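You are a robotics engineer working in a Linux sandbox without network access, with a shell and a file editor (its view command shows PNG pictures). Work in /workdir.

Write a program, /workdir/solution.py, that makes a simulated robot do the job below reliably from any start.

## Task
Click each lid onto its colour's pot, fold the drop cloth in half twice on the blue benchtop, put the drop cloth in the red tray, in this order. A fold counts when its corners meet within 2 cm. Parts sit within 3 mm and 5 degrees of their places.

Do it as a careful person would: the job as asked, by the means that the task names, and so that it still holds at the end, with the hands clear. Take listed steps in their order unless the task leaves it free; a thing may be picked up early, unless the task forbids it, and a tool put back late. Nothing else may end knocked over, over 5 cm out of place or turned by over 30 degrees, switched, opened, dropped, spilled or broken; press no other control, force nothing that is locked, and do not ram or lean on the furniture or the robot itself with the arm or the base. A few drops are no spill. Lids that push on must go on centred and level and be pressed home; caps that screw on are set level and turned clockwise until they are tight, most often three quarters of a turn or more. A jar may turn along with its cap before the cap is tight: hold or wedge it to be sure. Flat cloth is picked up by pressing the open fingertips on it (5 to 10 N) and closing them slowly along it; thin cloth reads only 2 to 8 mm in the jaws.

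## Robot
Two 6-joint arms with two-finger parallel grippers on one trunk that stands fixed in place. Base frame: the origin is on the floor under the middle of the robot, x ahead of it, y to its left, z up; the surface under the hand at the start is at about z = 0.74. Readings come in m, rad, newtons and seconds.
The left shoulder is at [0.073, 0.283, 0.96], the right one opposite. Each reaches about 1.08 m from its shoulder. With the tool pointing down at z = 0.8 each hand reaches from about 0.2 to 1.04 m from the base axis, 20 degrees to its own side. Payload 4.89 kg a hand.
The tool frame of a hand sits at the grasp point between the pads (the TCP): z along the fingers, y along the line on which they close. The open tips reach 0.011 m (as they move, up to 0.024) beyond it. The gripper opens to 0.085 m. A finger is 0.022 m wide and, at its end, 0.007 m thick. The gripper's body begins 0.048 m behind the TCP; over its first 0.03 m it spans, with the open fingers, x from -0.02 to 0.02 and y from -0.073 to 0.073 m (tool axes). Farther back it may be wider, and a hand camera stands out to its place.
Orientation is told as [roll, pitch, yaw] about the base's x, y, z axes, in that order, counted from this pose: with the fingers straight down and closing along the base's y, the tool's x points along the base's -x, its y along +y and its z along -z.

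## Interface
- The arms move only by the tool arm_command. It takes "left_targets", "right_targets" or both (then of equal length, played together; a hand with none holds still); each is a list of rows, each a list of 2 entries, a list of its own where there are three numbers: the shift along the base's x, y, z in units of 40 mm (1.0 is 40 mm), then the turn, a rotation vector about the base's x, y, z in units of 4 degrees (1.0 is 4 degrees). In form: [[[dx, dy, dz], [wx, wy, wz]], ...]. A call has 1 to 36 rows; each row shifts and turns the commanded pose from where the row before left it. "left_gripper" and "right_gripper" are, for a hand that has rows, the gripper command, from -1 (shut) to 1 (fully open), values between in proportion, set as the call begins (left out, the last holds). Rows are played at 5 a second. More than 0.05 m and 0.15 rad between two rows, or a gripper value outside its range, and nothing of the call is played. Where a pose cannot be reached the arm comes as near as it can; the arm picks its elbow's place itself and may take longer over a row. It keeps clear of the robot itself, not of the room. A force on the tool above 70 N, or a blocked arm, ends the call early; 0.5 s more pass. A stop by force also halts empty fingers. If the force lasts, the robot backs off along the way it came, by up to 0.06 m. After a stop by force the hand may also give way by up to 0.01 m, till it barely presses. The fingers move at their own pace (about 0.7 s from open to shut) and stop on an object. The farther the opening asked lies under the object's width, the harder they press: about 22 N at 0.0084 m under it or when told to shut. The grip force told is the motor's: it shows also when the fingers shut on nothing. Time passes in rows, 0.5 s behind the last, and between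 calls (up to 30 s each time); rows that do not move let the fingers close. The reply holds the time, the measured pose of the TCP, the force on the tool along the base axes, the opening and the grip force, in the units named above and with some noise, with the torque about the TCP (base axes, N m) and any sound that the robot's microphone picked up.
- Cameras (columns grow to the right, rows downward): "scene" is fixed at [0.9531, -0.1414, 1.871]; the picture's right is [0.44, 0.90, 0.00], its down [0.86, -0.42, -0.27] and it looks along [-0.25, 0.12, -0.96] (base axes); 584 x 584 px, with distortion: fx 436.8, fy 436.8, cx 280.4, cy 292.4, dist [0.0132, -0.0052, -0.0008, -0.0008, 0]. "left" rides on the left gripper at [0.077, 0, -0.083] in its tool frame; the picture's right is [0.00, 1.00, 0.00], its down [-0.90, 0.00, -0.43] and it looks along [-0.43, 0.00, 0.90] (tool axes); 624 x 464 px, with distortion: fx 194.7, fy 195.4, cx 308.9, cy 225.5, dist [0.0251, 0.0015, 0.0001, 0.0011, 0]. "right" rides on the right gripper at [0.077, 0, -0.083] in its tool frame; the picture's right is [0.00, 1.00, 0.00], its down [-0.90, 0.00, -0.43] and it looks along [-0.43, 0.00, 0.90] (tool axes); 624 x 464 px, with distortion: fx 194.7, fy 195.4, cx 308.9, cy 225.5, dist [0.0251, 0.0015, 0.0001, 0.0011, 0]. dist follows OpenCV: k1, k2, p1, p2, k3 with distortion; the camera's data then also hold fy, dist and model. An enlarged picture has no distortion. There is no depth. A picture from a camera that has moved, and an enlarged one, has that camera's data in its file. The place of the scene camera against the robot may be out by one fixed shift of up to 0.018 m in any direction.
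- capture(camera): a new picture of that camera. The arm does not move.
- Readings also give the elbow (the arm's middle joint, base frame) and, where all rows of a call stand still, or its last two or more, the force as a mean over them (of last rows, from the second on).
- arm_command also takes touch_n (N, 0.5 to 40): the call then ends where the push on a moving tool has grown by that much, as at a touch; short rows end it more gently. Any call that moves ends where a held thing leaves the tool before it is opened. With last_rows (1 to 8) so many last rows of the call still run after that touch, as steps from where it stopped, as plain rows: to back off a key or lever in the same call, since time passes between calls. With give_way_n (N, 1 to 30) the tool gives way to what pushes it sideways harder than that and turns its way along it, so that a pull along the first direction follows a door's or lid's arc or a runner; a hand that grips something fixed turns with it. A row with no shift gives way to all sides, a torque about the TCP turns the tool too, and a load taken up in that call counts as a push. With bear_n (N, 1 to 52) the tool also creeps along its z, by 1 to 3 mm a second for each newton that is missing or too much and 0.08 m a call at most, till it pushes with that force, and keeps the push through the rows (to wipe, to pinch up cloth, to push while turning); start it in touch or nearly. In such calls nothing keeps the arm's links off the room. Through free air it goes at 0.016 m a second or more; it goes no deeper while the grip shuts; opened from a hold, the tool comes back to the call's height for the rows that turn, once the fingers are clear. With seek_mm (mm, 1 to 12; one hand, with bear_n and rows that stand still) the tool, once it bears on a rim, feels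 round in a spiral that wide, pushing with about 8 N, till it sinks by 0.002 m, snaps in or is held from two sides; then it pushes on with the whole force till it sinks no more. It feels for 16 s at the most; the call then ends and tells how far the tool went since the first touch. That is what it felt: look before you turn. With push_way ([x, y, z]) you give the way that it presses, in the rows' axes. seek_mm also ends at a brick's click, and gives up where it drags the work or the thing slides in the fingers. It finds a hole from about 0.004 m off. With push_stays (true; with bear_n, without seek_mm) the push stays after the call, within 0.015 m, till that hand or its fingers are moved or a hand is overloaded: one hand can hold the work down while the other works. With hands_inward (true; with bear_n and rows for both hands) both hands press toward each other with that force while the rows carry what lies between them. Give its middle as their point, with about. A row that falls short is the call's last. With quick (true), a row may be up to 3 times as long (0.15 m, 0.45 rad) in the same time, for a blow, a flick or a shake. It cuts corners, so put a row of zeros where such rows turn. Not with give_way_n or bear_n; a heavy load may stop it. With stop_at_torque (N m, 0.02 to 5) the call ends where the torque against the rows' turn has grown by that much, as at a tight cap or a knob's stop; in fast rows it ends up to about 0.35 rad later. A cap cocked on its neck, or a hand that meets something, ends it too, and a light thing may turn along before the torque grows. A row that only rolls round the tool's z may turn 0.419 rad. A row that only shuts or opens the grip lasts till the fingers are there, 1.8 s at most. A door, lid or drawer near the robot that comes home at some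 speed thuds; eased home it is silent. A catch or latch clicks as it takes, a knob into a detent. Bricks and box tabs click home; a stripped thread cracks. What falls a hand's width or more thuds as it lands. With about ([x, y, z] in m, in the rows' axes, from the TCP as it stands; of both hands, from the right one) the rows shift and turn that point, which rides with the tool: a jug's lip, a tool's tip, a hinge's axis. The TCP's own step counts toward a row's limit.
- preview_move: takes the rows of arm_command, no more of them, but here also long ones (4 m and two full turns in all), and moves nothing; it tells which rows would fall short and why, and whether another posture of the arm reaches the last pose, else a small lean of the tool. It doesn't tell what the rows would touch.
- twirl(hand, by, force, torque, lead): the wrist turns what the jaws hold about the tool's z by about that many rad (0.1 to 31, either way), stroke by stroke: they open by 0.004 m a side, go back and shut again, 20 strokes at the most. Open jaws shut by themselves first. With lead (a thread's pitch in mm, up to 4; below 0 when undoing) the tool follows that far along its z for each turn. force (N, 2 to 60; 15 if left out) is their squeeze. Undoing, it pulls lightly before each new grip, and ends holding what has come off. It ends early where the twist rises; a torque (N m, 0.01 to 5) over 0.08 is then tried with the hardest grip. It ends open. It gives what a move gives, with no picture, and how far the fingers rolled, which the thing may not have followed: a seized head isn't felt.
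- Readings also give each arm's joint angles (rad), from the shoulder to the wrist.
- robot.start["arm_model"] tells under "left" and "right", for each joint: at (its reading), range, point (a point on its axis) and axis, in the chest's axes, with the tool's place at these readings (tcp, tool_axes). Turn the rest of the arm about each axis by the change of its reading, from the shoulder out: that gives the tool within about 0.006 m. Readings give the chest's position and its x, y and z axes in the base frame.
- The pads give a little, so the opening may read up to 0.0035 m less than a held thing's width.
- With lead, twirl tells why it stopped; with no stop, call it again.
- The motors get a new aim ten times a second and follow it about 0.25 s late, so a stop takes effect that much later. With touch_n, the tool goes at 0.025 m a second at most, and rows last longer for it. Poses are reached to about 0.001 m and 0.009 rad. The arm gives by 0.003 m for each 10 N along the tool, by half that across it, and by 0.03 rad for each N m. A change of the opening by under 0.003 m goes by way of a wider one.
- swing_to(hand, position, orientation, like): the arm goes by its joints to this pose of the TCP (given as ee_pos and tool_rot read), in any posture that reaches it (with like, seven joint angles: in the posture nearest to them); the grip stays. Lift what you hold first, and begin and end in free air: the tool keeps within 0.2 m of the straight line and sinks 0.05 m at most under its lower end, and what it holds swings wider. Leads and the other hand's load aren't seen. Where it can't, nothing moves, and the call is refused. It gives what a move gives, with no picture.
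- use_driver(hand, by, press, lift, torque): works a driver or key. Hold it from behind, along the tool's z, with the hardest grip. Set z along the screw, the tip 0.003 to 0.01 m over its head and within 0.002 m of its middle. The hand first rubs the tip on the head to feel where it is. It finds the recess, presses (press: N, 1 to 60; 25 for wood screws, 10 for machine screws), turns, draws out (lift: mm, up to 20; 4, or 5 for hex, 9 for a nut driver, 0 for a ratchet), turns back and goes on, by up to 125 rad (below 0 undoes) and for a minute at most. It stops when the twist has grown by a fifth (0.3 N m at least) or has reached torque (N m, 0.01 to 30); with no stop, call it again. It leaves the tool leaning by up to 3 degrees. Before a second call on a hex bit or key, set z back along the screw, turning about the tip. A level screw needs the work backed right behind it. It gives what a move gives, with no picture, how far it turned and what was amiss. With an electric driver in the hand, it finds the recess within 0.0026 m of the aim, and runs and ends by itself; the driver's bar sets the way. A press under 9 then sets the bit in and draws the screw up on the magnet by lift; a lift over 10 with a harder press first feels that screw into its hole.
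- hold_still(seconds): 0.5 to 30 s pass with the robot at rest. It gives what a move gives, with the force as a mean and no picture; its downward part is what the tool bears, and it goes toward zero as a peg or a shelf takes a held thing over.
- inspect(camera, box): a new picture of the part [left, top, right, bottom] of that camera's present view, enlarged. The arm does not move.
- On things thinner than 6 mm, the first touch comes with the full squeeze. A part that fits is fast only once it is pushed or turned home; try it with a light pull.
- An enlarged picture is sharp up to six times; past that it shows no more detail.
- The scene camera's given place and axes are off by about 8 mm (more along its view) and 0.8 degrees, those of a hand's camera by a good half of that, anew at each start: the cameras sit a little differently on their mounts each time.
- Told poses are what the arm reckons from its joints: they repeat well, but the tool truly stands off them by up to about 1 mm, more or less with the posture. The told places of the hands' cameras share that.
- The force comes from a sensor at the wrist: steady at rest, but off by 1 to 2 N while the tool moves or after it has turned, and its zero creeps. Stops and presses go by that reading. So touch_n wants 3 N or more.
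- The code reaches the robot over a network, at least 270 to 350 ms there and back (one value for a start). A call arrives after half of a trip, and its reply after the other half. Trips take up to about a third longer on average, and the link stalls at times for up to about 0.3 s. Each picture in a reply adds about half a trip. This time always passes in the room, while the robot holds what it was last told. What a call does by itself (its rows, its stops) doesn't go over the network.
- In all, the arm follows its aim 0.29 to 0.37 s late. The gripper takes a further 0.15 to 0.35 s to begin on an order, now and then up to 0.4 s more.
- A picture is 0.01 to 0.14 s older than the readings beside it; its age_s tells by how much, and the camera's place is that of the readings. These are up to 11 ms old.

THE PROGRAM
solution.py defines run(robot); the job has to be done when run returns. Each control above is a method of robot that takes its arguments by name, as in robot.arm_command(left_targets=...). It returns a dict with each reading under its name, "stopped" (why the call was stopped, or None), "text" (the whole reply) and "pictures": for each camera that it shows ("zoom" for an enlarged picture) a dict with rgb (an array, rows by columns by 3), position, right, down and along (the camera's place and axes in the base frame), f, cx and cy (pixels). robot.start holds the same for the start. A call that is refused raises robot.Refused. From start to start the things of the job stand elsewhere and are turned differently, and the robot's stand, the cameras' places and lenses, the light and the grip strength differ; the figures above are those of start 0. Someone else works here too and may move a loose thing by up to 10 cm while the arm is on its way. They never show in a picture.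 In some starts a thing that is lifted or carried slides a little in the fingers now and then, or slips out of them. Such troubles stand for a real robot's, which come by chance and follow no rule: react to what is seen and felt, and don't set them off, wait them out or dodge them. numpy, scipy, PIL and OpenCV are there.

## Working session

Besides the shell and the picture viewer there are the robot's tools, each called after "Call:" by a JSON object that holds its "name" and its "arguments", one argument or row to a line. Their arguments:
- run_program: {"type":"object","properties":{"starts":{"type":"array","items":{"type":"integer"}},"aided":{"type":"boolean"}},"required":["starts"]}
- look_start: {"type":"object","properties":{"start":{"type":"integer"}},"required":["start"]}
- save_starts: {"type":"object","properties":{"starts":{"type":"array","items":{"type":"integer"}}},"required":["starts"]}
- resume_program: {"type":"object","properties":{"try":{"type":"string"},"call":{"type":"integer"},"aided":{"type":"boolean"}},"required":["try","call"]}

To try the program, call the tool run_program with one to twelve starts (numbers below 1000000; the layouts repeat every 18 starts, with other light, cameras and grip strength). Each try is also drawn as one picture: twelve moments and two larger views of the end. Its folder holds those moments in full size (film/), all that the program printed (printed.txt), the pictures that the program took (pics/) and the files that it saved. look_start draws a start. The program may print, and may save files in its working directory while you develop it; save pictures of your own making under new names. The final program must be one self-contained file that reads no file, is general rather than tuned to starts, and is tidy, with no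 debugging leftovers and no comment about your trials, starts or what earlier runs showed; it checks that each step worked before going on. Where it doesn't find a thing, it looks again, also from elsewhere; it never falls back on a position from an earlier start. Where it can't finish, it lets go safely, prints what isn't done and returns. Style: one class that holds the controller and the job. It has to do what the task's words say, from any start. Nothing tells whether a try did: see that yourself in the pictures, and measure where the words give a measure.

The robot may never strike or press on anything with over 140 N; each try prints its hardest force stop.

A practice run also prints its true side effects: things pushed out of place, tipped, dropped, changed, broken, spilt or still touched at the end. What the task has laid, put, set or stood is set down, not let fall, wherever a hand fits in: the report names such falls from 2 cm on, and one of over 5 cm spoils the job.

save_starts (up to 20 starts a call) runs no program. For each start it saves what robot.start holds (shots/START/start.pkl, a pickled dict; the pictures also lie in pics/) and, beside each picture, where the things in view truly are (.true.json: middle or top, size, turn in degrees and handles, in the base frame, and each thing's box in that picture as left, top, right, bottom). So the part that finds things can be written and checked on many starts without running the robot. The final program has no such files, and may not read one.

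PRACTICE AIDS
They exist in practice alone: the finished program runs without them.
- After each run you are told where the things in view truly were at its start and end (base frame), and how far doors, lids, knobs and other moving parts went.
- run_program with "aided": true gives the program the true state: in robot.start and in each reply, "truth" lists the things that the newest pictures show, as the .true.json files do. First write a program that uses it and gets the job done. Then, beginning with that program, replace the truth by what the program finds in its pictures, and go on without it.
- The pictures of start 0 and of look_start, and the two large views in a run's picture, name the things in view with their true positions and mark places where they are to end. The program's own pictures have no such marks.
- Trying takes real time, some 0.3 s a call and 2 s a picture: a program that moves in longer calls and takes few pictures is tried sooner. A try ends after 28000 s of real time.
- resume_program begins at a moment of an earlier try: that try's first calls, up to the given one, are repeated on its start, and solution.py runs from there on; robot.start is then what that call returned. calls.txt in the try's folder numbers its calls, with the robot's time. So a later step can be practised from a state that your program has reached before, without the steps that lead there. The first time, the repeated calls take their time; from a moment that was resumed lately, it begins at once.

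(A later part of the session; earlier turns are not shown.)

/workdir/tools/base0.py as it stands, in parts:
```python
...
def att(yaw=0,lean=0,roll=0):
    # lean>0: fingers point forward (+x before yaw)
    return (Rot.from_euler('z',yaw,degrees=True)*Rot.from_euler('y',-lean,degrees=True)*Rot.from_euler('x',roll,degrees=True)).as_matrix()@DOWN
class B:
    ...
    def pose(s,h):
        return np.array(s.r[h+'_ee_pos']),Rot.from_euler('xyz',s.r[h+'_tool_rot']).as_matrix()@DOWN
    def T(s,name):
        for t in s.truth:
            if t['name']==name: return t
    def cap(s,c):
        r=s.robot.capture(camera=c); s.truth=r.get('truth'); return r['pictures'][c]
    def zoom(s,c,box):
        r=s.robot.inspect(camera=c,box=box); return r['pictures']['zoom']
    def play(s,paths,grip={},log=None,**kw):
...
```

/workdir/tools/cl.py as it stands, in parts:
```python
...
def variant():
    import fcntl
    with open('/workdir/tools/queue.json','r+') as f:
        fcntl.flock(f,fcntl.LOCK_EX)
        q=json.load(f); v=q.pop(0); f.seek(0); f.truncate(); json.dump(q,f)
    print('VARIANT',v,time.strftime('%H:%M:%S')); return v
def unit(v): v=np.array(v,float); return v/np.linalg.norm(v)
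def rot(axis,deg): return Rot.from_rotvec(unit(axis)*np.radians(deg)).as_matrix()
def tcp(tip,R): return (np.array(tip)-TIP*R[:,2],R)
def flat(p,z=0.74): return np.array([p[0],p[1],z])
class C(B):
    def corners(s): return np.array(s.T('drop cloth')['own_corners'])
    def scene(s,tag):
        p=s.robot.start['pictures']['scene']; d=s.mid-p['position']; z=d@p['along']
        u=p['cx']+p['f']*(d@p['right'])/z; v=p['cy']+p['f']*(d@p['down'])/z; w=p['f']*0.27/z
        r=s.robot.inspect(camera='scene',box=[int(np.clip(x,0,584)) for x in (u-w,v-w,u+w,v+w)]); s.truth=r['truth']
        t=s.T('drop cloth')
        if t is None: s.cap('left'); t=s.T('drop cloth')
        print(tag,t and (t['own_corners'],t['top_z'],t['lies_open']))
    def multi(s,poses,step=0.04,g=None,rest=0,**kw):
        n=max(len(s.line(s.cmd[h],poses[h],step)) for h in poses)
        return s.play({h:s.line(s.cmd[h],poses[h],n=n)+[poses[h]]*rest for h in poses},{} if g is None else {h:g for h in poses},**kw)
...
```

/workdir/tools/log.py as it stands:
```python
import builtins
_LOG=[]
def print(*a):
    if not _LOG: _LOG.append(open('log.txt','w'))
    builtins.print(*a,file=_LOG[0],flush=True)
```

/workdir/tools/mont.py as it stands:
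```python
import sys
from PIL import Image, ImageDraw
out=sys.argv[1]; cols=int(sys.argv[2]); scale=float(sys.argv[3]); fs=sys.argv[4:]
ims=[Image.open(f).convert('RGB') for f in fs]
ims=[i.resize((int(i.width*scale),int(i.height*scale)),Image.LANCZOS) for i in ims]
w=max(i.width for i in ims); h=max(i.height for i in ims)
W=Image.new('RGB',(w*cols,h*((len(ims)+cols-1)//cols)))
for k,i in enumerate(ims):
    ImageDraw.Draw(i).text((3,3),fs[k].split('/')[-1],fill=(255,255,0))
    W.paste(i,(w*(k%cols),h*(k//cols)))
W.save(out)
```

View /workdir/pics/a.png

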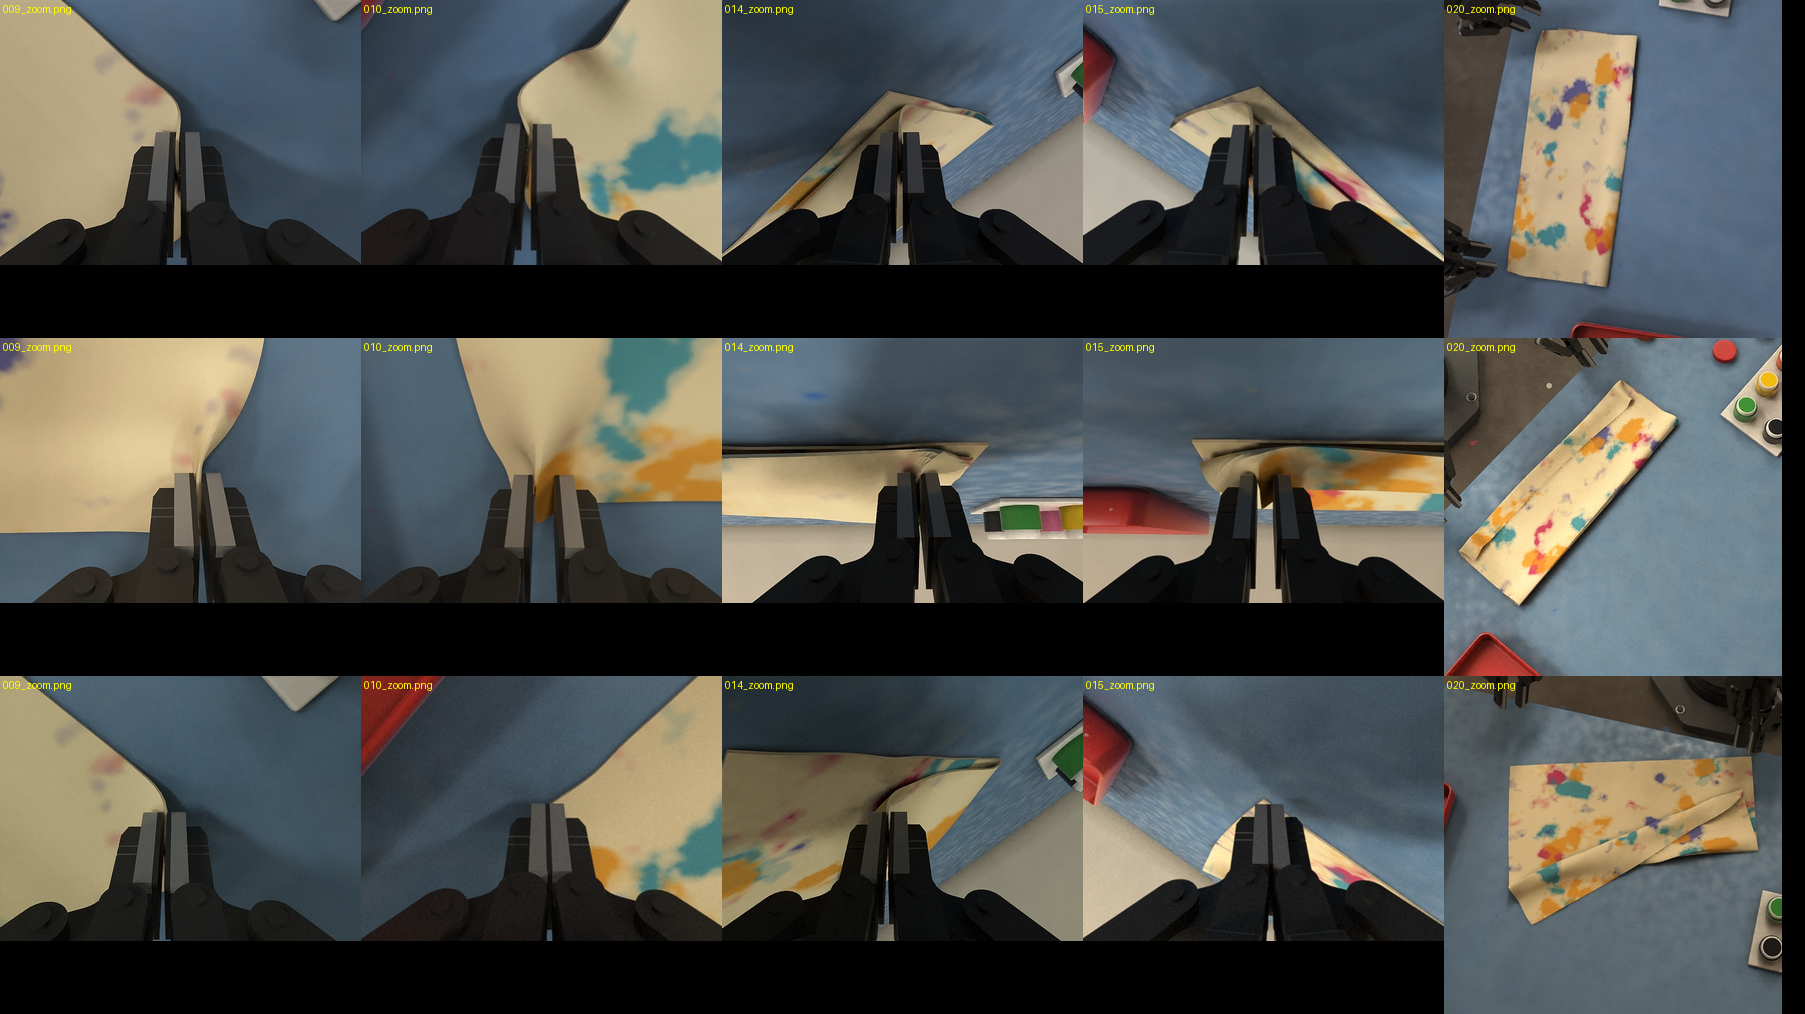

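```bash
cd /workdir; cat > tools/reach.py <<'EOF'
def slack(hand,p,R):
    sg=1 if hand=='left' else -1
    w=p-0.242*R[:,2]-np.array([0.06,0.42*sg,0.96])
    a=np.arctan2(w[1],w[0])+sg*np.arcsin(0.134/np.hypot(w[0],w[1]))
    out=np.array([np.cos(a),np.sin(a),0]); ax=np.array([-out[1],out[0],0])
    l=np.cross(R[:,2],ax); l/=np.linalg.norm(l)
    e=w-0.1*l
    return 0.817-np.hypot(e@out,e[2])
EOF
cat tools/base0.py tools/cl.py tools/reach.py > /tmp/t.py; cat >> /tmp/t.py <<'EOF'
print(slack('left',np.array([0.975,0.293,0.81]),att()))
for s in range(18):
    t={x['name']:x for c in ('scene','left','right') for x in json.load(open(f'shots/{s}/pics/000_{c}.true.json'))['things']}
    c=np.array(t['drop cloth']['own_corners']); mid=c.mean(0)
    FL,FR,NL,NR=[c[int(np.argmax((c[:,:2]-mid[:2])@s))] for s in ([1,1],[1,-1],[-1,1],[-1,-1])]
    u=unit(FL+FR-NL-NR); yaw=np.degrees(np.arctan2(u[1],u[0]))
    pot=np.array(t['paint pot set']['centre'])+[0.03,-0.09,0.03]
    tr=np.array(t['cloth tray']['top'])
    dl=min(np.hypot(max(0,x['centre'][0]-NL[0]-0.15),x['centre'][1]-NL[1]) for n,x in t.items() if 'lid' in n)
    print(s,[(int(1000*slack('left',*tcp(FL-[.011,.011,0],att(yaw-45,L)))),int(1000*slack('right',*tcp(FR-[.011,-.011,0],att(yaw+45,L))))) for L in (0,15,25,35)],'room %.3f'%(min(NL[0],NR[0])-t['blue benchtop']['top'][0]+0.35),'pot',[int(1000*slack('left',*tcp(pot,att(0,L)))) for L in (0,15,25)],'tray',[int(1000*slack('right',*tcp(tr+[0.1,0,0.25],att(0,L)))) for L in (0,25)],'lid %.2f'%dl)
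EOF
python3 /tmp/t.py
```

```text
-0.0021836065142846195
0 [(10, 71), (70, 129), (104, 163), (132, 189)] room 0.029 pot [56, 123, 162] tray [60, 183] lid 0.03
1 [(1, 44), (64, 99), (99, 131), (128, 156)] room 0.053 pot [56, 123, 162] tray [-67, 53] lid 0.10
2 [(-29, 33), (36, 81), (73, 109), (102, 132)] room 0.052 pot [25, 89, 126] tray [-67, 52] lid 0.09Traceback (most recent call last):
  File "/tmp/t.py", line 119, in <module>
    pot=np.array(t['paint pot set']['centre'])+[0.03,-0.09,0.03]
                 ~^^^^^^^^^^^^^^^^^
KeyError: 'paint pot set'
```

```bash
cd /workdir; sed -i "s/np.array(t\['paint pot set'\]\['centre'\])+/np.array(t['blue benchtop']['top'])+[-0.07,0.335,0.018]+/" /tmp/t.py; python3 /tmp/t.py
```

```text
-0.0021836065142846195
0 [(10, 71), (70, 129), (104, 163), (132, 189)] room 0.029 pot [56, 123, 162] tray [60, 183] lid 0.03
1 [(1, 44), (64, 99), (99, 131), (128, 156)] room 0.053 pot [56, 123, 162] tray [-67, 53] lid 0.10
2 [(-29, 33), (36, 81), (73, 109), (102, 132)] room 0.052 pot [25, 89, 126] tray [-67, 52] lid 0.09
3 [(-33, -54), (25, 2), (59, 35), (86, 62)] room 0.071 pot [27, 96, 136] tray [-123, -4] lid 0.04
4 [(-84, -31), (-20, 16), (16, 44), (45, 67)] room 0.066 pot [-21, 43, 80] tray [27, 148] lid 0.03
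5 [(-20, 12), (41, 68), (76, 100), (104, 125)] room 0.082 pot [56, 123, 162] tray [12, 134] lid 0.01
6 [(-87, -85), (-24, -34), (11, -5), (40, 18)] room 0.100 pot [8, 75, 113] tray [-41, 79] lid 0.08
7 [(-42, -82), (18, -26), (52, 5), (80, 30)] room 0.032 pot [-22, 46, 86] tray [-86, 33] lid 0.06
8 [(69, 35), (130, 92), (165, 125), (193, 152)] room 0.017 pot [77, 146, 186] tray [41, 163] lid 0.04
9 [(-44, 7), (21, 53), (58, 80), (88, 101)] room 0.066 pot [25, 89, 126] tray [-50, 69] lid 0.09
10 [(-88, -105), (-27, -51), (6, -19), (34, 5)] room 0.070 pot [-30, 37, 77] tray [-52, 68] lid 0.02
11 [(-23, -40), (37, 15), (73, 46), (101, 72)] room 0.052 pot [19, 87, 126] tray [-14, 107] lid 0.06
12 [(35, 54), (101, 103), (139, 131), (168, 154)] room 0.007 pot [42, 108, 146] tray [-49, 70] lid 0.06
13 [(35, 25), (97, 80), (133, 112), (162, 137)] room 0.037 pot [68, 136, 175] tray [-62, 57] lid 0.06
14 [(-38, 3), (25, 53), (62, 82), (91, 106)] room 0.079 pot [42, 108, 146] tray [-15, 105] lid 0.05
15 [(-37, 20), (28, 67), (65, 94), (95, 116)] room 0.057 pot [25, 89, 126] tray [-31, 88] lid 0.02
16 [(-23, 49), (42, 96), (79, 123), (109, 145)] room 0.035 pot [25, 89, 126] tray [54, 175] lid 0.08
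17 [(-55, -32), (6, 21), (41, 52), (69, 77)] room 0.118 pot [56, 123, 162] tray [38, 161] lid 0.03
```

```bash
cd /workdir; cat > tools/e6.py <<'EOF'
PT=np.array([0.008,0,0.0243])
def tcp(tip,R): return (np.array(tip)-R@PT,R)
def run(robot):
    V=variant(); b=C(robot); H=('left','right'); G=V.get
    def look():
        for cam in ('right','left','scene'):
            b.cap(cam)
            if b.T('drop cloth'): return b.corners()
    tray=b.T('cloth tray')
    c=b.corners(); b.mid=mid=c.mean(0)
    iFL,iFR,iNL,iNR=[int(np.argmax((c[:,:2]-mid[:2])@s)) for s in ([1,1],[1,-1],[-1,1],[-1,-1])]
    FL,FR,NL,NR=[flat(c[i]) for i in (iFL,iFR,iNL,iNR)]
    u=unit(FL+FR-NL-NR); v=np.cross(Z,u); yaw=np.degrees(np.arctan2(u[1],u[0]))
    tip=lambda h: b.pose(h)[0]+b.pose(h)[1]@PT
    def hold(H,n,g,**kw): b.play({h:[b.cmd[h]]*n for h in H},{} if g is None else {h:g for h in H},**kw)
    def pinch(P,R0,op,f,z=0.004):
        H=list(P)
        b.multi({h:tcp(P[h]+0.07*Z,R0[h]) for h in H},g=op)
        b.multi({h:tcp(P[h]+z*Z,R0[h]) for h in H},step=0.02,rest=1,log='above')
        hold(H,4,None,bear_n=f,push_way=[0,0,-1],log='bear')
        hold(H,2,0.0005,bear_n=f,push_way=[0,0,-1],log='close')
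        for h in H: b.cmd[h]=b.pose(h)
        b.multi({h:(b.cmd[h][0]+0.012*Z,R0[h]) for h in H},g=0,step=0.005,rest=1,log='lift')
        for h in H: b.cmd[h]=b.pose(h)
        print('GRIP',[(b.r[h+'_opening'],b.r[h+'_finger_force']) for h in H])
        for h in H: b.zoom(h,[215,165,405,335])
        return all(b.r[h+'_opening']>0.0005 for h in H)
    def arc(P,Q,R0,R1,t0,t1,n,zend,hgt=0.42):
        paths={}
        for h in P:
            L=np.linalg.norm(Q[h]-P[h]); w=Rot.from_matrix(R1[h]@R0[h].T).as_rotvec()
            paths[h]=[tcp(P[h]+(Q[h]-P[h])*(0.5*(1-np.cos(t))/2+0.5*t/np.pi)+Z*(0.01+(zend-0.01)*t/np.pi+hgt*L*np.sin(t)),Rot.from_rotvec(w*min(1,1.6*t/np.pi)).as_matrix()@R0[h]) for t in np.linspace(t0,t1,n+1)[1:]]
        b.play(paths,log='arc')
    def gaps(tag,c,pairs): print('GAP',tag,[np.round(1000*np.array([u,v,Z])@(c[i]-c[j])).astype(int).tolist() for i,j in pairs],b.T('drop cloth')['top_z'],b.T('drop cloth')['lies_open'],time.strftime('%H:%M:%S'))
    sg={'left':1,'right':-1}; F={'left':FL,'right':FR}; iF={'left':iFL,'right':iFR}; iN={'left':iNL,'right':iNR}
    op=G('op',0.05); a=(G('in',0.04)-op/2)/2**0.5
    R0={h:att(yaw-sg[h]*45,G('lean',25)) for h in H}
    R1={h:rot(v,-G('end',45))@att(yaw-sg[h]*G('phi1',45)) for h in H}
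    if not pinch({h:F[h]-a*u-sg[h]*a*v for h in H},R0,op,G('f',7)): return
    c=look(); P={h:flat(tip(h)) for h in H}
    Q={h:flat(c[iN[h]])+G('e',0.028)*u-sg[h]*G('es',0.018)*v for h in H}
    arc(P,Q,R0,R1,0,np.pi,24,0.018)
    if b.r['stopped']: return
    for h in H: b.zoom(h,[215,165,405,335])
    hold(H,1,0.025,log='open')
    b.multi({h:(b.cmd[h][0]-0.06*R1[h][:,2]+0.02*Z,R1[h]) for h in H},step=0.012)
    b.multi({'left':(np.array([0.55,0.5,0.98]),att()),'right':(np.array([0.58,-0.3,0.95]),att())})
    b.scene('end'); c0=c; c=look(); gaps('1',c,[(iFL,iNL),(iFR,iNR)]); print('slid',np.round(1000*(c-c0))[[iNL,iNR],:2].tolist())
    # second fold
    NL,NR=flat(c[iNL]),flat(c[iNR]); v=unit(NL-NR); u=np.cross(v,Z); yaw=np.degrees(np.arctan2(u[1],u[0]))
    h='right'; ins=G('in2',0.04); op=ins+G('out2',0.01); al=G('al',0.06)
    R0={h:att(yaw,G('lean2',20))}; R1={h:rot(u,G('roll2',35))@R0[h]}
    if not pinch({h:NL+al*u-(ins-op/2)*v},R0,op,G('f2',8),0.006): return
    c=look(); P={h:flat(tip(h))}; print('REL2',[np.round(1000*np.array([u,v,Z])@(c[i]-tip(h))).tolist() for i in (iNL,iFL)])
    Q={h:flat(c[iNR])+al*u+(ins-0.01)*v}
    arc(P,Q,R0,R1,0,np.pi/2,14,0.024); b.scene('top')
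    arc(P,Q,R0,R1,np.pi/2,np.pi,16,0.024)
    if b.r['stopped']: return
    b.zoom(h,[165,115,455,345])
    hold([h],1,0.025,log='open')
    b.multi({h:(b.cmd[h][0]-0.06*R1[h][:,2]+0.02*Z,R1[h])},step=0.012)
    b.multi({'right':(np.array([0.58,-0.5,0.95]),att())})
    b.scene('end'); c=look(); gaps('2',c,[(iNL,iNR),(iFL,iNR),(iFR,iNR)])
    # to the tray
    NR=flat(c[iNR]); ins=G('in3',0.05); op=G('op3',0.04); al=G('al3',0.07)
    R0={h:att(yaw,G('lean3',10))}
    if not pinch({h:NR+al*u+(ins-op/2)*v},R0,op,G('f3',10),0.012): return
    P=flat(tip(h))
    ty=(tray['yaw']+180)%180-90; tu=np.array([np.cos(np.radians(ty)),np.sin(np.radians(ty)),0]); tv=np.cross(Z,tu); T=flat(tray['top'])
    b.multi({h:tcp(P+0.11*v+0.15*Z,R0[h])},step=0.015); b.multi({h:tcp(P+0.11*v+0.23*Z,R0[h])},step=0.015,log='up'); b.scene('hang')
    R2=rot(tv,-20)@att(ty-90); T=T+(al-0.075)*-tv
    b.multi({h:tcp(T+0.07*tu+0.23*Z,R2)},step=0.015,rest=3,log='over'); b.mid=T
    b.multi({h:tcp(T+0.07*tu+0.17*Z,R2)},step=0.012); b.cap(h)
    R3=att(ty-90)
    b.multi({h:tcp(T+0.01*tu+0.12*Z,R2)},step=0.012)
    b.multi({h:tcp(T-0.06*tu+0.022*Z,R3)},step=0.012,log='down')
    hold([h],1,0.045,log='open')
    b.multi({h:(b.cmd[h][0]+0.1*Z,R3)},step=0.015)
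    b.multi({'right':(np.array([0.58,-0.5,0.95]),att())})
    b.scene('end'); c=look(); gaps('3',c,[(iNL,iNR),(iFL,iNR),(iFR,iNR)]); print('MID',np.round(1000*np.array([tu,tv])@(b.T('drop cloth')['centre']-T)))
EOF
cat tools/log.py tools/base0.py tools/cl.py tools/e6.py > solution.py; cat > tools/queue.json <<'EOF'
[{"in2":0.04,"al":0.06},
{"in2":0.03,"al":0.06,"phi1":70,"in3":0.04,"op3":0.05},
{"in2":0.05,"al":0.05,"op":0.056,"in":0.046,"in3":0.065,"op3":0.055},
{"in2":0.04,"al":0.04,"phi1":70,"op":0.05,"in":0.044},
{"in2":0.04,"al":0.075,"op":0.044,"in":0.036,"in3":0.05,"op3":0.06},
{"in2":0.05,"out2":-0.01,"al":0.06,"lean":15}]
EOF
cat > tools/sum.sh <<'EOF'
#!/bin/bash
for d in runs/$1_*; do echo $d; grep -E "${2:-VARIANT|GRIP|REL|GAP|stopped|MID|slid}" $d/log.txt | sed -E 's/stopped in row[^"]*\): /STOP /; s/; the commanded.*//' | cut -c1-220; done
EOF
chmod +x tools/sum.sh
```

```text
(no output)
```

Call:
{"name": "run_program", "arguments": {
  "starts": [1,2,9,13,16,14],
  "aided": true
}}

```text
start 1: the program ran to its end; ended at 104 s after 51 calls; force stops 0; side effects: none; picture: runs/009_start1/film.png
truly, at the start (base frame, m): red pot lid middle [0.741, 0.264, 0.746], turned 4.0 degrees; orange pot lid middle [0.611, 0.209, 0.746], turned -29.0 degrees; yellow pot lid middle [0.692, 0.331, 0.746], turned -31.0 degrees; green pot lid middle [0.667, 0.42, 0.746], turned -95.0 degrees; blue pot lid middle [0.74, 0.511, 0.746], turned -67.0 degrees; purple pot lid middle [0.765, 0.349, 0.746], turned -170.0 degrees; pink pot lid middle [0.822, 0.455, 0.746], turned 171.0 degrees; black pot lid middle [0.596, 0.325, 0.746], turned -121.0 degrees; drop cloth middle [0.79, -0.09, 0.741], its own corners [[0.638, 0.107, 0.741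], [0.643, -0.29, 0.741], [0.94, -0.283, 0.741], [0.935, 0.105, 0.741]], 100% lying open; blue benchtop top [0.935, -0.05, 0.74], turned 0.0 degrees; cloth tray top [0.901, -0.447, 0.744], turned -88.0 degrees; paint pot set middle [0.865, 0.285, 0.758], turned -90.0 degrees; red tray middle [0.901, -0.447, 0.755], turned -88.0 degrees
truly, at the end (base frame, m): red pot lid middle [0.741, 0.264, 0.746], turned 4.0 degrees; orange pot lid middle [0.611, 0.209, 0.746], turned -29.0 degrees; yellow pot lid middle [0.692, 0.331, 0.746], turned -31.0 degrees; green pot lid middle [0.667, 0.42, 0.746], turned -95.0 degrees; blue pot lid middle [0.74, 0.511, 0.746], turned -67.0 degrees; purple pot lid middle [0.765, 0.349, 0.746], turned -170.0 degrees; pink pot lid middle [0.822, 0.455, 0.746], turned 171.0 degrees; black pot lid middle [0.596, 0.325, 0.746], turned -121.0 degrees; drop cloth middle [0.903, -0.403, 0.756], its own corners [[0.802, -0.383, 0.745], [0.921, -0.263, 0.741], [0.87, -0.3, 0.745], [0.854, -0.437, 0.745]], 29% lying open; blue benchtop top [0.935, -0.05, 0.74], turned 0.0 degrees; cloth tray top [0.901, -0.447, 0.744], turned -88.0 degrees; red tray middle [0.901, -0.447, 0.755], turned -88.0 degrees; paint pot set middle [0.865, 0.285, 0.758], turned -90.0 degrees

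start 2: the program ran to its end; ended at 104 s after 51 calls; force stops 0; side effects: none; picture: runs/009_start2/film.png
truly, at the start (base frame, m): red pot lid middle [0.639, 0.242, 0.746], turned -157.0 degrees; orange pot lid middle [0.628, 0.095, 0.746], turned -38.0 degrees; yellow pot lid middle [0.73, 0.422, 0.746], turned 99.0 degrees; green pot lid middle [0.717, 0.207, 0.746], turned -4.0 degrees; blue pot lid middle [0.673, 0.307, 0.746], turned 178.0 degrees; purple pot lid middle [0.757, 0.108, 0.746], turned 43.0 degrees; pink pot lid middle [0.751, 0.289, 0.746], turned -94.0 degrees; black pot lid middle [0.608, 0.177, 0.746], turned 8.0 degrees; drop cloth middle [0.8, -0.178, 0.741], its own corners [[0.637, 0.01, 0.741], [0.665, -0.386, 0.741], [0.961, -0.362, 0.741], [0.934, 0.024, 0.741]], 100% lying open; blue benchtop top [0.935, -0.15, 0.74], turned 0.0 degrees; cloth tray top [0.89, -0.566, 0.744], turned -109.0 degrees; paint pot set middle [0.865, 0.185, 0.758], turned -90.0 degrees
truly, at the end (base frame, m): red pot lid middle [0.639, 0.242, 0.746], turned -157.0 degrees; orange pot lid middle [0.628, 0.095, 0.746], turned -38.0 degrees; yellow pot lid middle [0.73, 0.422, 0.746], turned 99.0 degrees; green pot lid middle [0.717, 0.207, 0.746], turned -4.0 degrees; blue pot lid middle [0.673, 0.307, 0.746], turned 178.0 degrees; purple pot lid middle [0.757, 0.108, 0.746], turned 43.0 degrees; pink pot lid middle [0.751, 0.289, 0.746], turned -94.0 degrees; black pot lid middle [0.608, 0.177, 0.746], turned 8.0 degrees; drop cloth middle [0.896, -0.512, 0.758], its own corners [[0.859, -0.48, 0.795], [0.86, -0.383, 0.741], [0.864, -0.406, 0.741], [0.805, -0.533, 0.748]], 25% lying open; blue benchtop top [0.935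, -0.15, 0.74], turned 0.0 degrees; cloth tray top [0.89, -0.566, 0.744], turned -109.0 degrees; red tray middle [0.89, -0.566, 0.755], turned -109.0 degrees

start 9: the program ran to its end; ended at 98 s after 51 calls; force stops 0; side effects: none; picture: runs/009_start9/film.png
truly, at the start (base frame, m): red pot lid middle [0.739, 0.282, 0.746], turned 44.0 degrees; orange pot lid middle [0.662, 0.086, 0.746], turned -109.0 degrees; yellow pot lid middle [0.607, 0.192, 0.746], turned 15.0 degrees; green pot lid middle [0.834, 0.391, 0.746], turned 146.0 degrees; blue pot lid middle [0.638, 0.279, 0.746], turned -44.0 degrees; purple pot lid middle [0.764, 0.169, 0.746], turned 1.0 degrees; pink pot lid middle [0.751, 0.443, 0.746], turned 40.0 degrees; black pot lid middle [0.751, 0.08, 0.746], turned -91.0 degrees; drop cloth middle [0.82, -0.191, 0.741], its own corners [[0.651, -0.009, 0.741], [0.692, -0.404, 0.741], [0.987, -0.37, 0.741], [0.947, 0.016, 0.741]], 100% lying open; blue benchtop top [0.935, -0.15, 0.74], turned 0.0 degrees; cloth tray top [0.876, -0.541, 0.744], turned -86.0 degrees; paint pot set middle [0.865, 0.185, 0.758], turned -90.0 degrees
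truly, at the end (base frame, m): red pot lid middle [0.739, 0.282, 0.746], turned 44.0 degrees; orange pot lid middle [0.662, 0.086, 0.746], turned -109.0 degrees; yellow pot lid middle [0.607, 0.192, 0.746], turned 15.0 degrees; green pot lid middle [0.834, 0.391, 0.746], turned 146.0 degrees; blue pot lid middle [0.638, 0.279, 0.746], turned -44.0 degrees; purple pot lid middle [0.764, 0.169, 0.746], turned 1.0 degrees; pink pot lid middle [0.751, 0.443, 0.746], turned 40.0 degrees; black pot lid middle [0.751, 0.08, 0.746], turned -91.0 degrees; drop cloth middle [0.874, -0.545, 0.754], its own corners [[0.766, -0.483, 0.757], [0.92, -0.595, 0.747], [0.796, -0.52, 0.757], [0.784, -0.534, 0.754]], 23% lying open; blue benchtop top [0.935, -0.15, 0.74], turned 0.0 degrees; cloth tray top [0.876, -0.541, 0.744], turned -86.0 degrees; red tray middle [0.876, -0.541, 0.755], turned -86.0 degrees

start 13: the program ran to its end; ended at 109 s after 51 calls; force stops 0; side effects: none; picture: runs/009_start13/film.png
truly, at the start (base frame, m): red pot lid middle [0.615, 0.26, 0.746], turned -79.0 degrees; orange pot lid middle [0.63, 0.364, 0.746], turned -10.0 degrees; yellow pot lid middle [0.632, 0.433, 0.746], turned 131.0 degrees; green pot lid middle [0.631, 0.529, 0.746], turned 51.0 degrees; blue pot lid middle [0.739, 0.294, 0.746], turned -99.0 degrees; purple pot lid middle [0.707, 0.2, 0.746], turned 118.0 degrees; pink pot lid middle [0.727, 0.376, 0.746], turned -140.0 degrees; black pot lid middle [0.775, 0.532, 0.746], turned 120.0 degrees; drop cloth middle [0.786, -0.043, 0.741], its own corners [[0.622, 0.144, 0.741], [0.652, -0.252, 0.741], [0.948, -0.227, 0.741], [0.919, 0.16, 0.741]], 100% lying open; blue benchtop top [0.935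, 0.0, 0.74], turned 0.0 degrees; cloth tray top [0.896, -0.389, 0.744], turned -111.0 degrees; paint pot set middle [0.865, 0.335, 0.758], turned -90.0 degrees
truly, at the end (base frame, m): red pot lid middle [0.615, 0.26, 0.746], turned -79.0 degrees; orange pot lid middle [0.63, 0.364, 0.746], turned -10.0 degrees; yellow pot lid middle [0.632, 0.433, 0.746], turned 131.0 degrees; green pot lid middle [0.631, 0.529, 0.746], turned 51.0 degrees; blue pot lid middle [0.739, 0.294, 0.746], turned -99.0 degrees; purple pot lid middle [0.707, 0.2, 0.746], turned 118.0 degrees; pink pot lid middle [0.727, 0.376, 0.746], turned -140.0 degrees; black pot lid middle [0.775, 0.532, 0.746], turned 120.0 degrees; drop cloth middle [0.917, -0.319, 0.761], its own corners [[0.823, -0.302, 0.776], [0.951, -0.184, 0.742], [0.896, -0.207, 0.743], [0.872, -0.314, 0.757]], 26% lying open; blue benchtop top [0.935, 0.0, 0.74], turned 0.0 degrees; cloth tray top [0.896, -0.389, 0.744], turned -111.0 degrees; red tray middle [0.896, -0.389, 0.755], turned -111.0 degrees; paint pot set middle [0.865, 0.335, 0.758], turned -90.0 degrees

start 16: the program ran to its end; ended at 99 s after 51 calls; force stops 0; side effects: none; picture: runs/009_start16/film.png
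truly, at the start (base frame, m): red pot lid middle [0.755, 0.17, 0.746], turned 15.0 degrees; orange pot lid middle [0.613, 0.212, 0.746], turned -37.0 degrees; yellow pot lid middle [0.673, 0.071, 0.746], turned -12.0 degrees; green pot lid middle [0.853, 0.376, 0.746], turned 32.0 degrees; blue pot lid middle [0.65, 0.139, 0.746], turned -169.0 degrees; purple pot lid middle [0.747, 0.067, 0.746], turned 25.0 degrees; pink pot lid middle [0.677, 0.398, 0.746], turned 114.0 degrees; black pot lid middle [0.771, 0.346, 0.746], turned 65.0 degrees; drop cloth middle [0.784, -0.201, 0.741], its own corners [[0.62, -0.014, 0.741], [0.65, -0.41, 0.741], [0.946, -0.384, 0.741], [0.917, 0.002, 0.741]], 100% lying open; blue benchtop top [0.935, -0.15, 0.74], turned 0.0 degrees; cloth tray top [0.762, -0.546, 0.744], turned -91.0 degrees; red tray middle [0.762, -0.546, 0.755], turned -91.0 degrees; paint pot set middle [0.865, 0.185, 0.758], turned -90.0 degrees
truly, at the end (base frame, m): red pot lid middle [0.755, 0.17, 0.746], turned 15.0 degrees; orange pot lid middle [0.613, 0.212, 0.746], turned -37.0 degrees; yellow pot lid middle [0.673, 0.071, 0.746], turned -12.0 degrees; green pot lid middle [0.853, 0.376, 0.746], turned 32.0 degrees; blue pot lid middle [0.65, 0.139, 0.746], turned -169.0 degrees; purple pot lid middle [0.747, 0.067, 0.746], turned 25.0 degrees; pink pot lid middle [0.677, 0.398, 0.746], turned 114.0 degrees; black pot lid middle [0.771, 0.346, 0.746], turned 65.0 degrees; drop cloth middle [0.759, -0.489, 0.759], its own corners [[0.642, -0.507, 0.756], [0.718, -0.376, 0.741], [0.758, -0.424, 0.741], [0.697, -0.548, 0.754]], 25% lying open; blue benchtop top [0.935, -0.15, 0.74], turned 0.0 degrees; cloth tray top [0.762, -0.546, 0.744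], turned -91.0 degrees; red tray middle [0.762, -0.546, 0.755], turned -91.0 degrees

start 14: the program ran to its end; ended at 107 s after 51 calls; force stops 0; side effects: none; picture: runs/009_start14/film.png
truly, at the start (base frame, m): red pot lid middle [0.742, 0.259, 0.746], turned 114.0 degrees; orange pot lid middle [0.763, 0.097, 0.746], turned 101.0 degrees; yellow pot lid middle [0.658, 0.442, 0.746], turned -97.0 degrees; green pot lid middle [0.741, 0.189, 0.746], turned 13.0 degrees; blue pot lid middle [0.64, 0.093, 0.746], turned 123.0 degrees; purple pot lid middle [0.65, 0.207, 0.746], turned 177.0 degrees; pink pot lid middle [0.733, 0.358, 0.746], turned -9.0 degrees; black pot lid middle [0.659, 0.317, 0.746], turned -163.0 degrees; drop cloth middle [0.826, -0.143, 0.741], its own corners [[0.664, 0.045, 0.741], [0.69, -0.351, 0.741], [0.987, -0.328, 0.741], [0.96, 0.059, 0.741]], 100% lying open; blue benchtop top [0.935, -0.1, 0.74], turned 0.0 degrees; cloth tray top [0.842, -0.507, 0.744], turned -88.0 degrees; paint pot set middle [0.865, 0.235, 0.758], turned -90.0 degrees
truly, at the end (base frame, m): red pot lid middle [0.742, 0.259, 0.746], turned 114.0 degrees; orange pot lid middle [0.763, 0.097, 0.746], turned 101.0 degrees; yellow pot lid middle [0.658, 0.442, 0.746], turned -97.0 degrees; green pot lid middle [0.741, 0.189, 0.746], turned 13.0 degrees; blue pot lid middle [0.64, 0.093, 0.746], turned 123.0 degrees; purple pot lid middle [0.65, 0.207, 0.746], turned 177.0 degrees; pink pot lid middle [0.733, 0.358, 0.746], turned -9.0 degrees; black pot lid middle [0.659, 0.317, 0.746], turned -163.0 degrees; drop cloth middle [0.837, -0.463, 0.759], its own corners [[0.861, -0.526, 0.777], [0.786, -0.335, 0.741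], [0.753, -0.369, 0.75], [0.782, -0.507, 0.753]], 26% lying open; blue benchtop top [0.935, -0.1, 0.74], turned 0.0 degrees; cloth tray top [0.842, -0.507, 0.744], turned -88.0 degrees; red tray middle [0.842, -0.507, 0.755], turned -88.0 degrees
```

```bash
cd /workdir; tools/sum.sh 009
```

```text
runs/009_start1
VARIANT {'in2': 0.04, 'al': 0.06} 22:02:40
GRIP [(0.0031, 4.1), (0.0021, 21.8)]
GAP 1 [[53, -9, 3], [61, 5, 3]] 0.756 0.46 22:04:59
slid [[-1.0, 0.0], [-2.0, 1.0]]
GRIP [(0.0057, 16.4)]
REL2 [[-48.0, 29.0, -3.0], [-4.0, 1.0, 13.0]]
GAP 2 [[-3, -6, 19], [49, -15, 13], [62, 5, 3]] 0.763 0.24 22:08:09
GRIP [(0.0031, 3.1)]
GAP 3 [[-120, -119, 4], [-68, -173, 4], [-51, -37, 4]] 0.783 0.29 22:12:54
MID [ 4. 39.]
runs/009_start13
VARIANT {'in2': 0.04, 'al': 0.04, 'phi1': 70, 'op': 0.05, 'in': 0.044} 22:02:40
GRIP [(0.0024, 38.3), (0.002, 37.9)]
GAP 1 [[50, -13, 3], [50, 16, 3]] 0.761 0.42 22:05:02
slid [[-4.0, 2.0], [-4.0, 5.0]]
GRIP [(0.0052, 25.2)]
REL2 [[-35.0, 11.0, -2.0], [17.0, 1.0, 10.0]]
GAP 2 [[2, 15, 24], [57, 0, 18], [61, 5, 3]] 0.765 0.21 22:08:17
GRIP [(0.0028, 38.1)]
GAP 3 [[-138, -106, 34], [-90, -122, 15], [-57, -18, 1]] 0.794 0.26 22:13:24
MID [-5. 68.]
runs/009_start14
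VARIANT {'in2': 0.03, 'al': 0.06, 'phi1': 70, 'in3': 0.04, 'op3': 0.05} 22:02:40
GRIP [(0.0023, 38.1), (0.0027, 7.9)]
GAP 1 [[74, -34, 2], [-24, 0, 1]] 0.765 0.5 22:05:23
slid [[-23.0, -5.0], [16.0, 5.0]]
GRIP [(0.0023, 37.8)]
REL2 [[-44.0, 29.0, -8.0], [13.0, -10.0, -2.0]]
GAP 2 [[42, 95, 26], [62, 5, 24], [-24, 2, 1]] 0.788 0.26 22:08:22
GRIP [(0.0042, 37.9)]
GAP 3 [[35, -202, 36], [-39, -168, 12], [-39, -27, 9]] 0.787 0.26 22:13:55
MID [-3. 39.]
runs/009_start16
VARIANT {'in2': 0.05, 'al': 0.05, 'op': 0.056, 'in': 0.046, 'in3': 0.065, 'op3': 0.055} 22:02:40
GRIP [(0.0021, 24.5), (0.0021, 24.8)]
GAP 1 [[38, -14, 3], [58, -2, 23]] 0.77 0.42 22:05:20
slid [[-1.0, -10.0], [-6.0, -3.0]]
GRIP [(0.0071, 20.2)]
REL2 [[-21.0, 35.0, -3.0], [-10.0, 2.0, 24.0]]
GAP 2 [[26, 53, 48], [47, 17, 32], [59, 0, 16]] 0.789 0.21 22:08:16
GRIP [(0.0048, 16.5)]
GAP 3 [[-86, -125, 15], [-34, -170, 13], [36, -51, 0]] 0.794 0.25 22:12:41
MID [-4. 52.]
runs/009_start2
VARIANT {'in2': 0.05, 'out2': -0.01, 'al': 0.06, 'lean': 15} 22:02:41
GRIP [(0.0024, 25.8), (0.0016, 25.8)]
GAP 1 [[57, -11, 7], [36, 12, 31]] 0.772 0.48 22:05:26
slid [[-15.0, -2.0], [3.0, 4.0]]
GRIP [(0.004, 5.1)]
REL2 [[-44.0, 33.0, 7.0], [-7.0, 4.0, 6.0]]
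GAP 2 [[2, 13, 31], [69, 9, 18], [55, 1, 9]] 0.783 0.24 22:09:31
GRIP [(0.0052, 24.9)]
GAP 3 [[-13, -96, 54], [-73, -142, 7], [1, -23, 0]] 0.795 0.25 22:14:20
MID [-12.  48.]
runs/009_start9
VARIANT {'in2': 0.04, 'al': 0.075, 'op': 0.044, 'in': 0.036, 'in3': 0.05, 'op3': 0.06} 22:02:41
GRIP [(0.002, 24.3), (0.002, 24.4)]
GAP 1 [[43, -11, 3], [59, 10, 3]] 0.757 0.46 22:04:34
slid [[-1.0, -1.0], [0.0, 1.0]]
GRIP [(0.0044, 25.3)]
REL2 [[-61.0, 33.0, -7.0], [-27.0, 15.0, 10.0]]
GAP 2 [[5, -1, 12], [50, 4, 15], [62, 4, 3]] 0.764 0.23 22:08:08
GRIP [(0.008, 22.4)]
GAP 3 [[-138, 131, 10], [-127, 78, 7], [-113, 91, 10]] 0.772 0.23 22:12:37
MID [-2. -9.]
```

```bash
cd /workdir; z(){ ls $1/pics/*zoom.png | sed -n "$2"; }; python3 tools/mont.py pics/a.png 5 0.58 $(z runs/009_start1 '1,5p') $(z runs/009_start14 '1,5p') $(z runs/009_start9 '3,5p;9p;12p'); grep -h -m1 arc runs/009_*/log.txt runs/008_start55/log.txt
```

```text
arc 23.2 ('left', [0.674, 0.0804, 0.7805], [2.6, -0.7, -0.6], 0.0031, 4.4) ('right', [0.6776, -0.2705, 0.7798], [1.1, 6.9, -1.3], 0.0021, 22.3) []
arc 19.8 ('left', [0.6553, 0.1172, 0.7786], [5.6, -15.3, 0.1], 0.0024, 37.7) ('right', [0.6869, -0.2268, 0.7776], [1.8, 9.6, 0.2], 0.002, 37.7) []
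arc 22.6 ('left', [0.6975, 0.0208, 0.7778], [2.5, -5.8, 2.7], 0.0019, 37.5) ('right', [0.7345, -0.327, 0.7767], [1.8, -0.2, -5.1], 0.0019, 6.4) []
arc 22.3 ('left', [0.6556, -0.0484, 0.7801], [1.0, -0.6, 2.7], 0.0021, 24.8) ('right', [0.6869, -0.397, 0.7802], [-1.4, 3.4, 0.3], 0.0021, 24.6) []
arc 20.0 ('left', [0.6697, -0.01, 0.779], [3.1, -0.2, -3.2], 0.002, 25.7) ('right', [0.6978, -0.3586, 0.7793], [-1.7, 0.9, 3.5], 0.0016, 25.6) []
arc 18.7 ('left', [0.6854, -0.0376, 0.7798], [1.4, -4.9, 0.1], 0.002, 24.5) ('right', [0.7313, -0.3878, 0.7797], [-2.5, 6.9, -0.6], 0.002, 25.1) []
arc 23.3 ('left', [0.6476, 0.0875, 0.7747], [-0.2, 0.4, 2.5], 0.0019, 26.3) ('right', [0.6559, -0.2781, 0.7756], [0.1, -0.4, 0.4], 0.0025, 4.4) []
```

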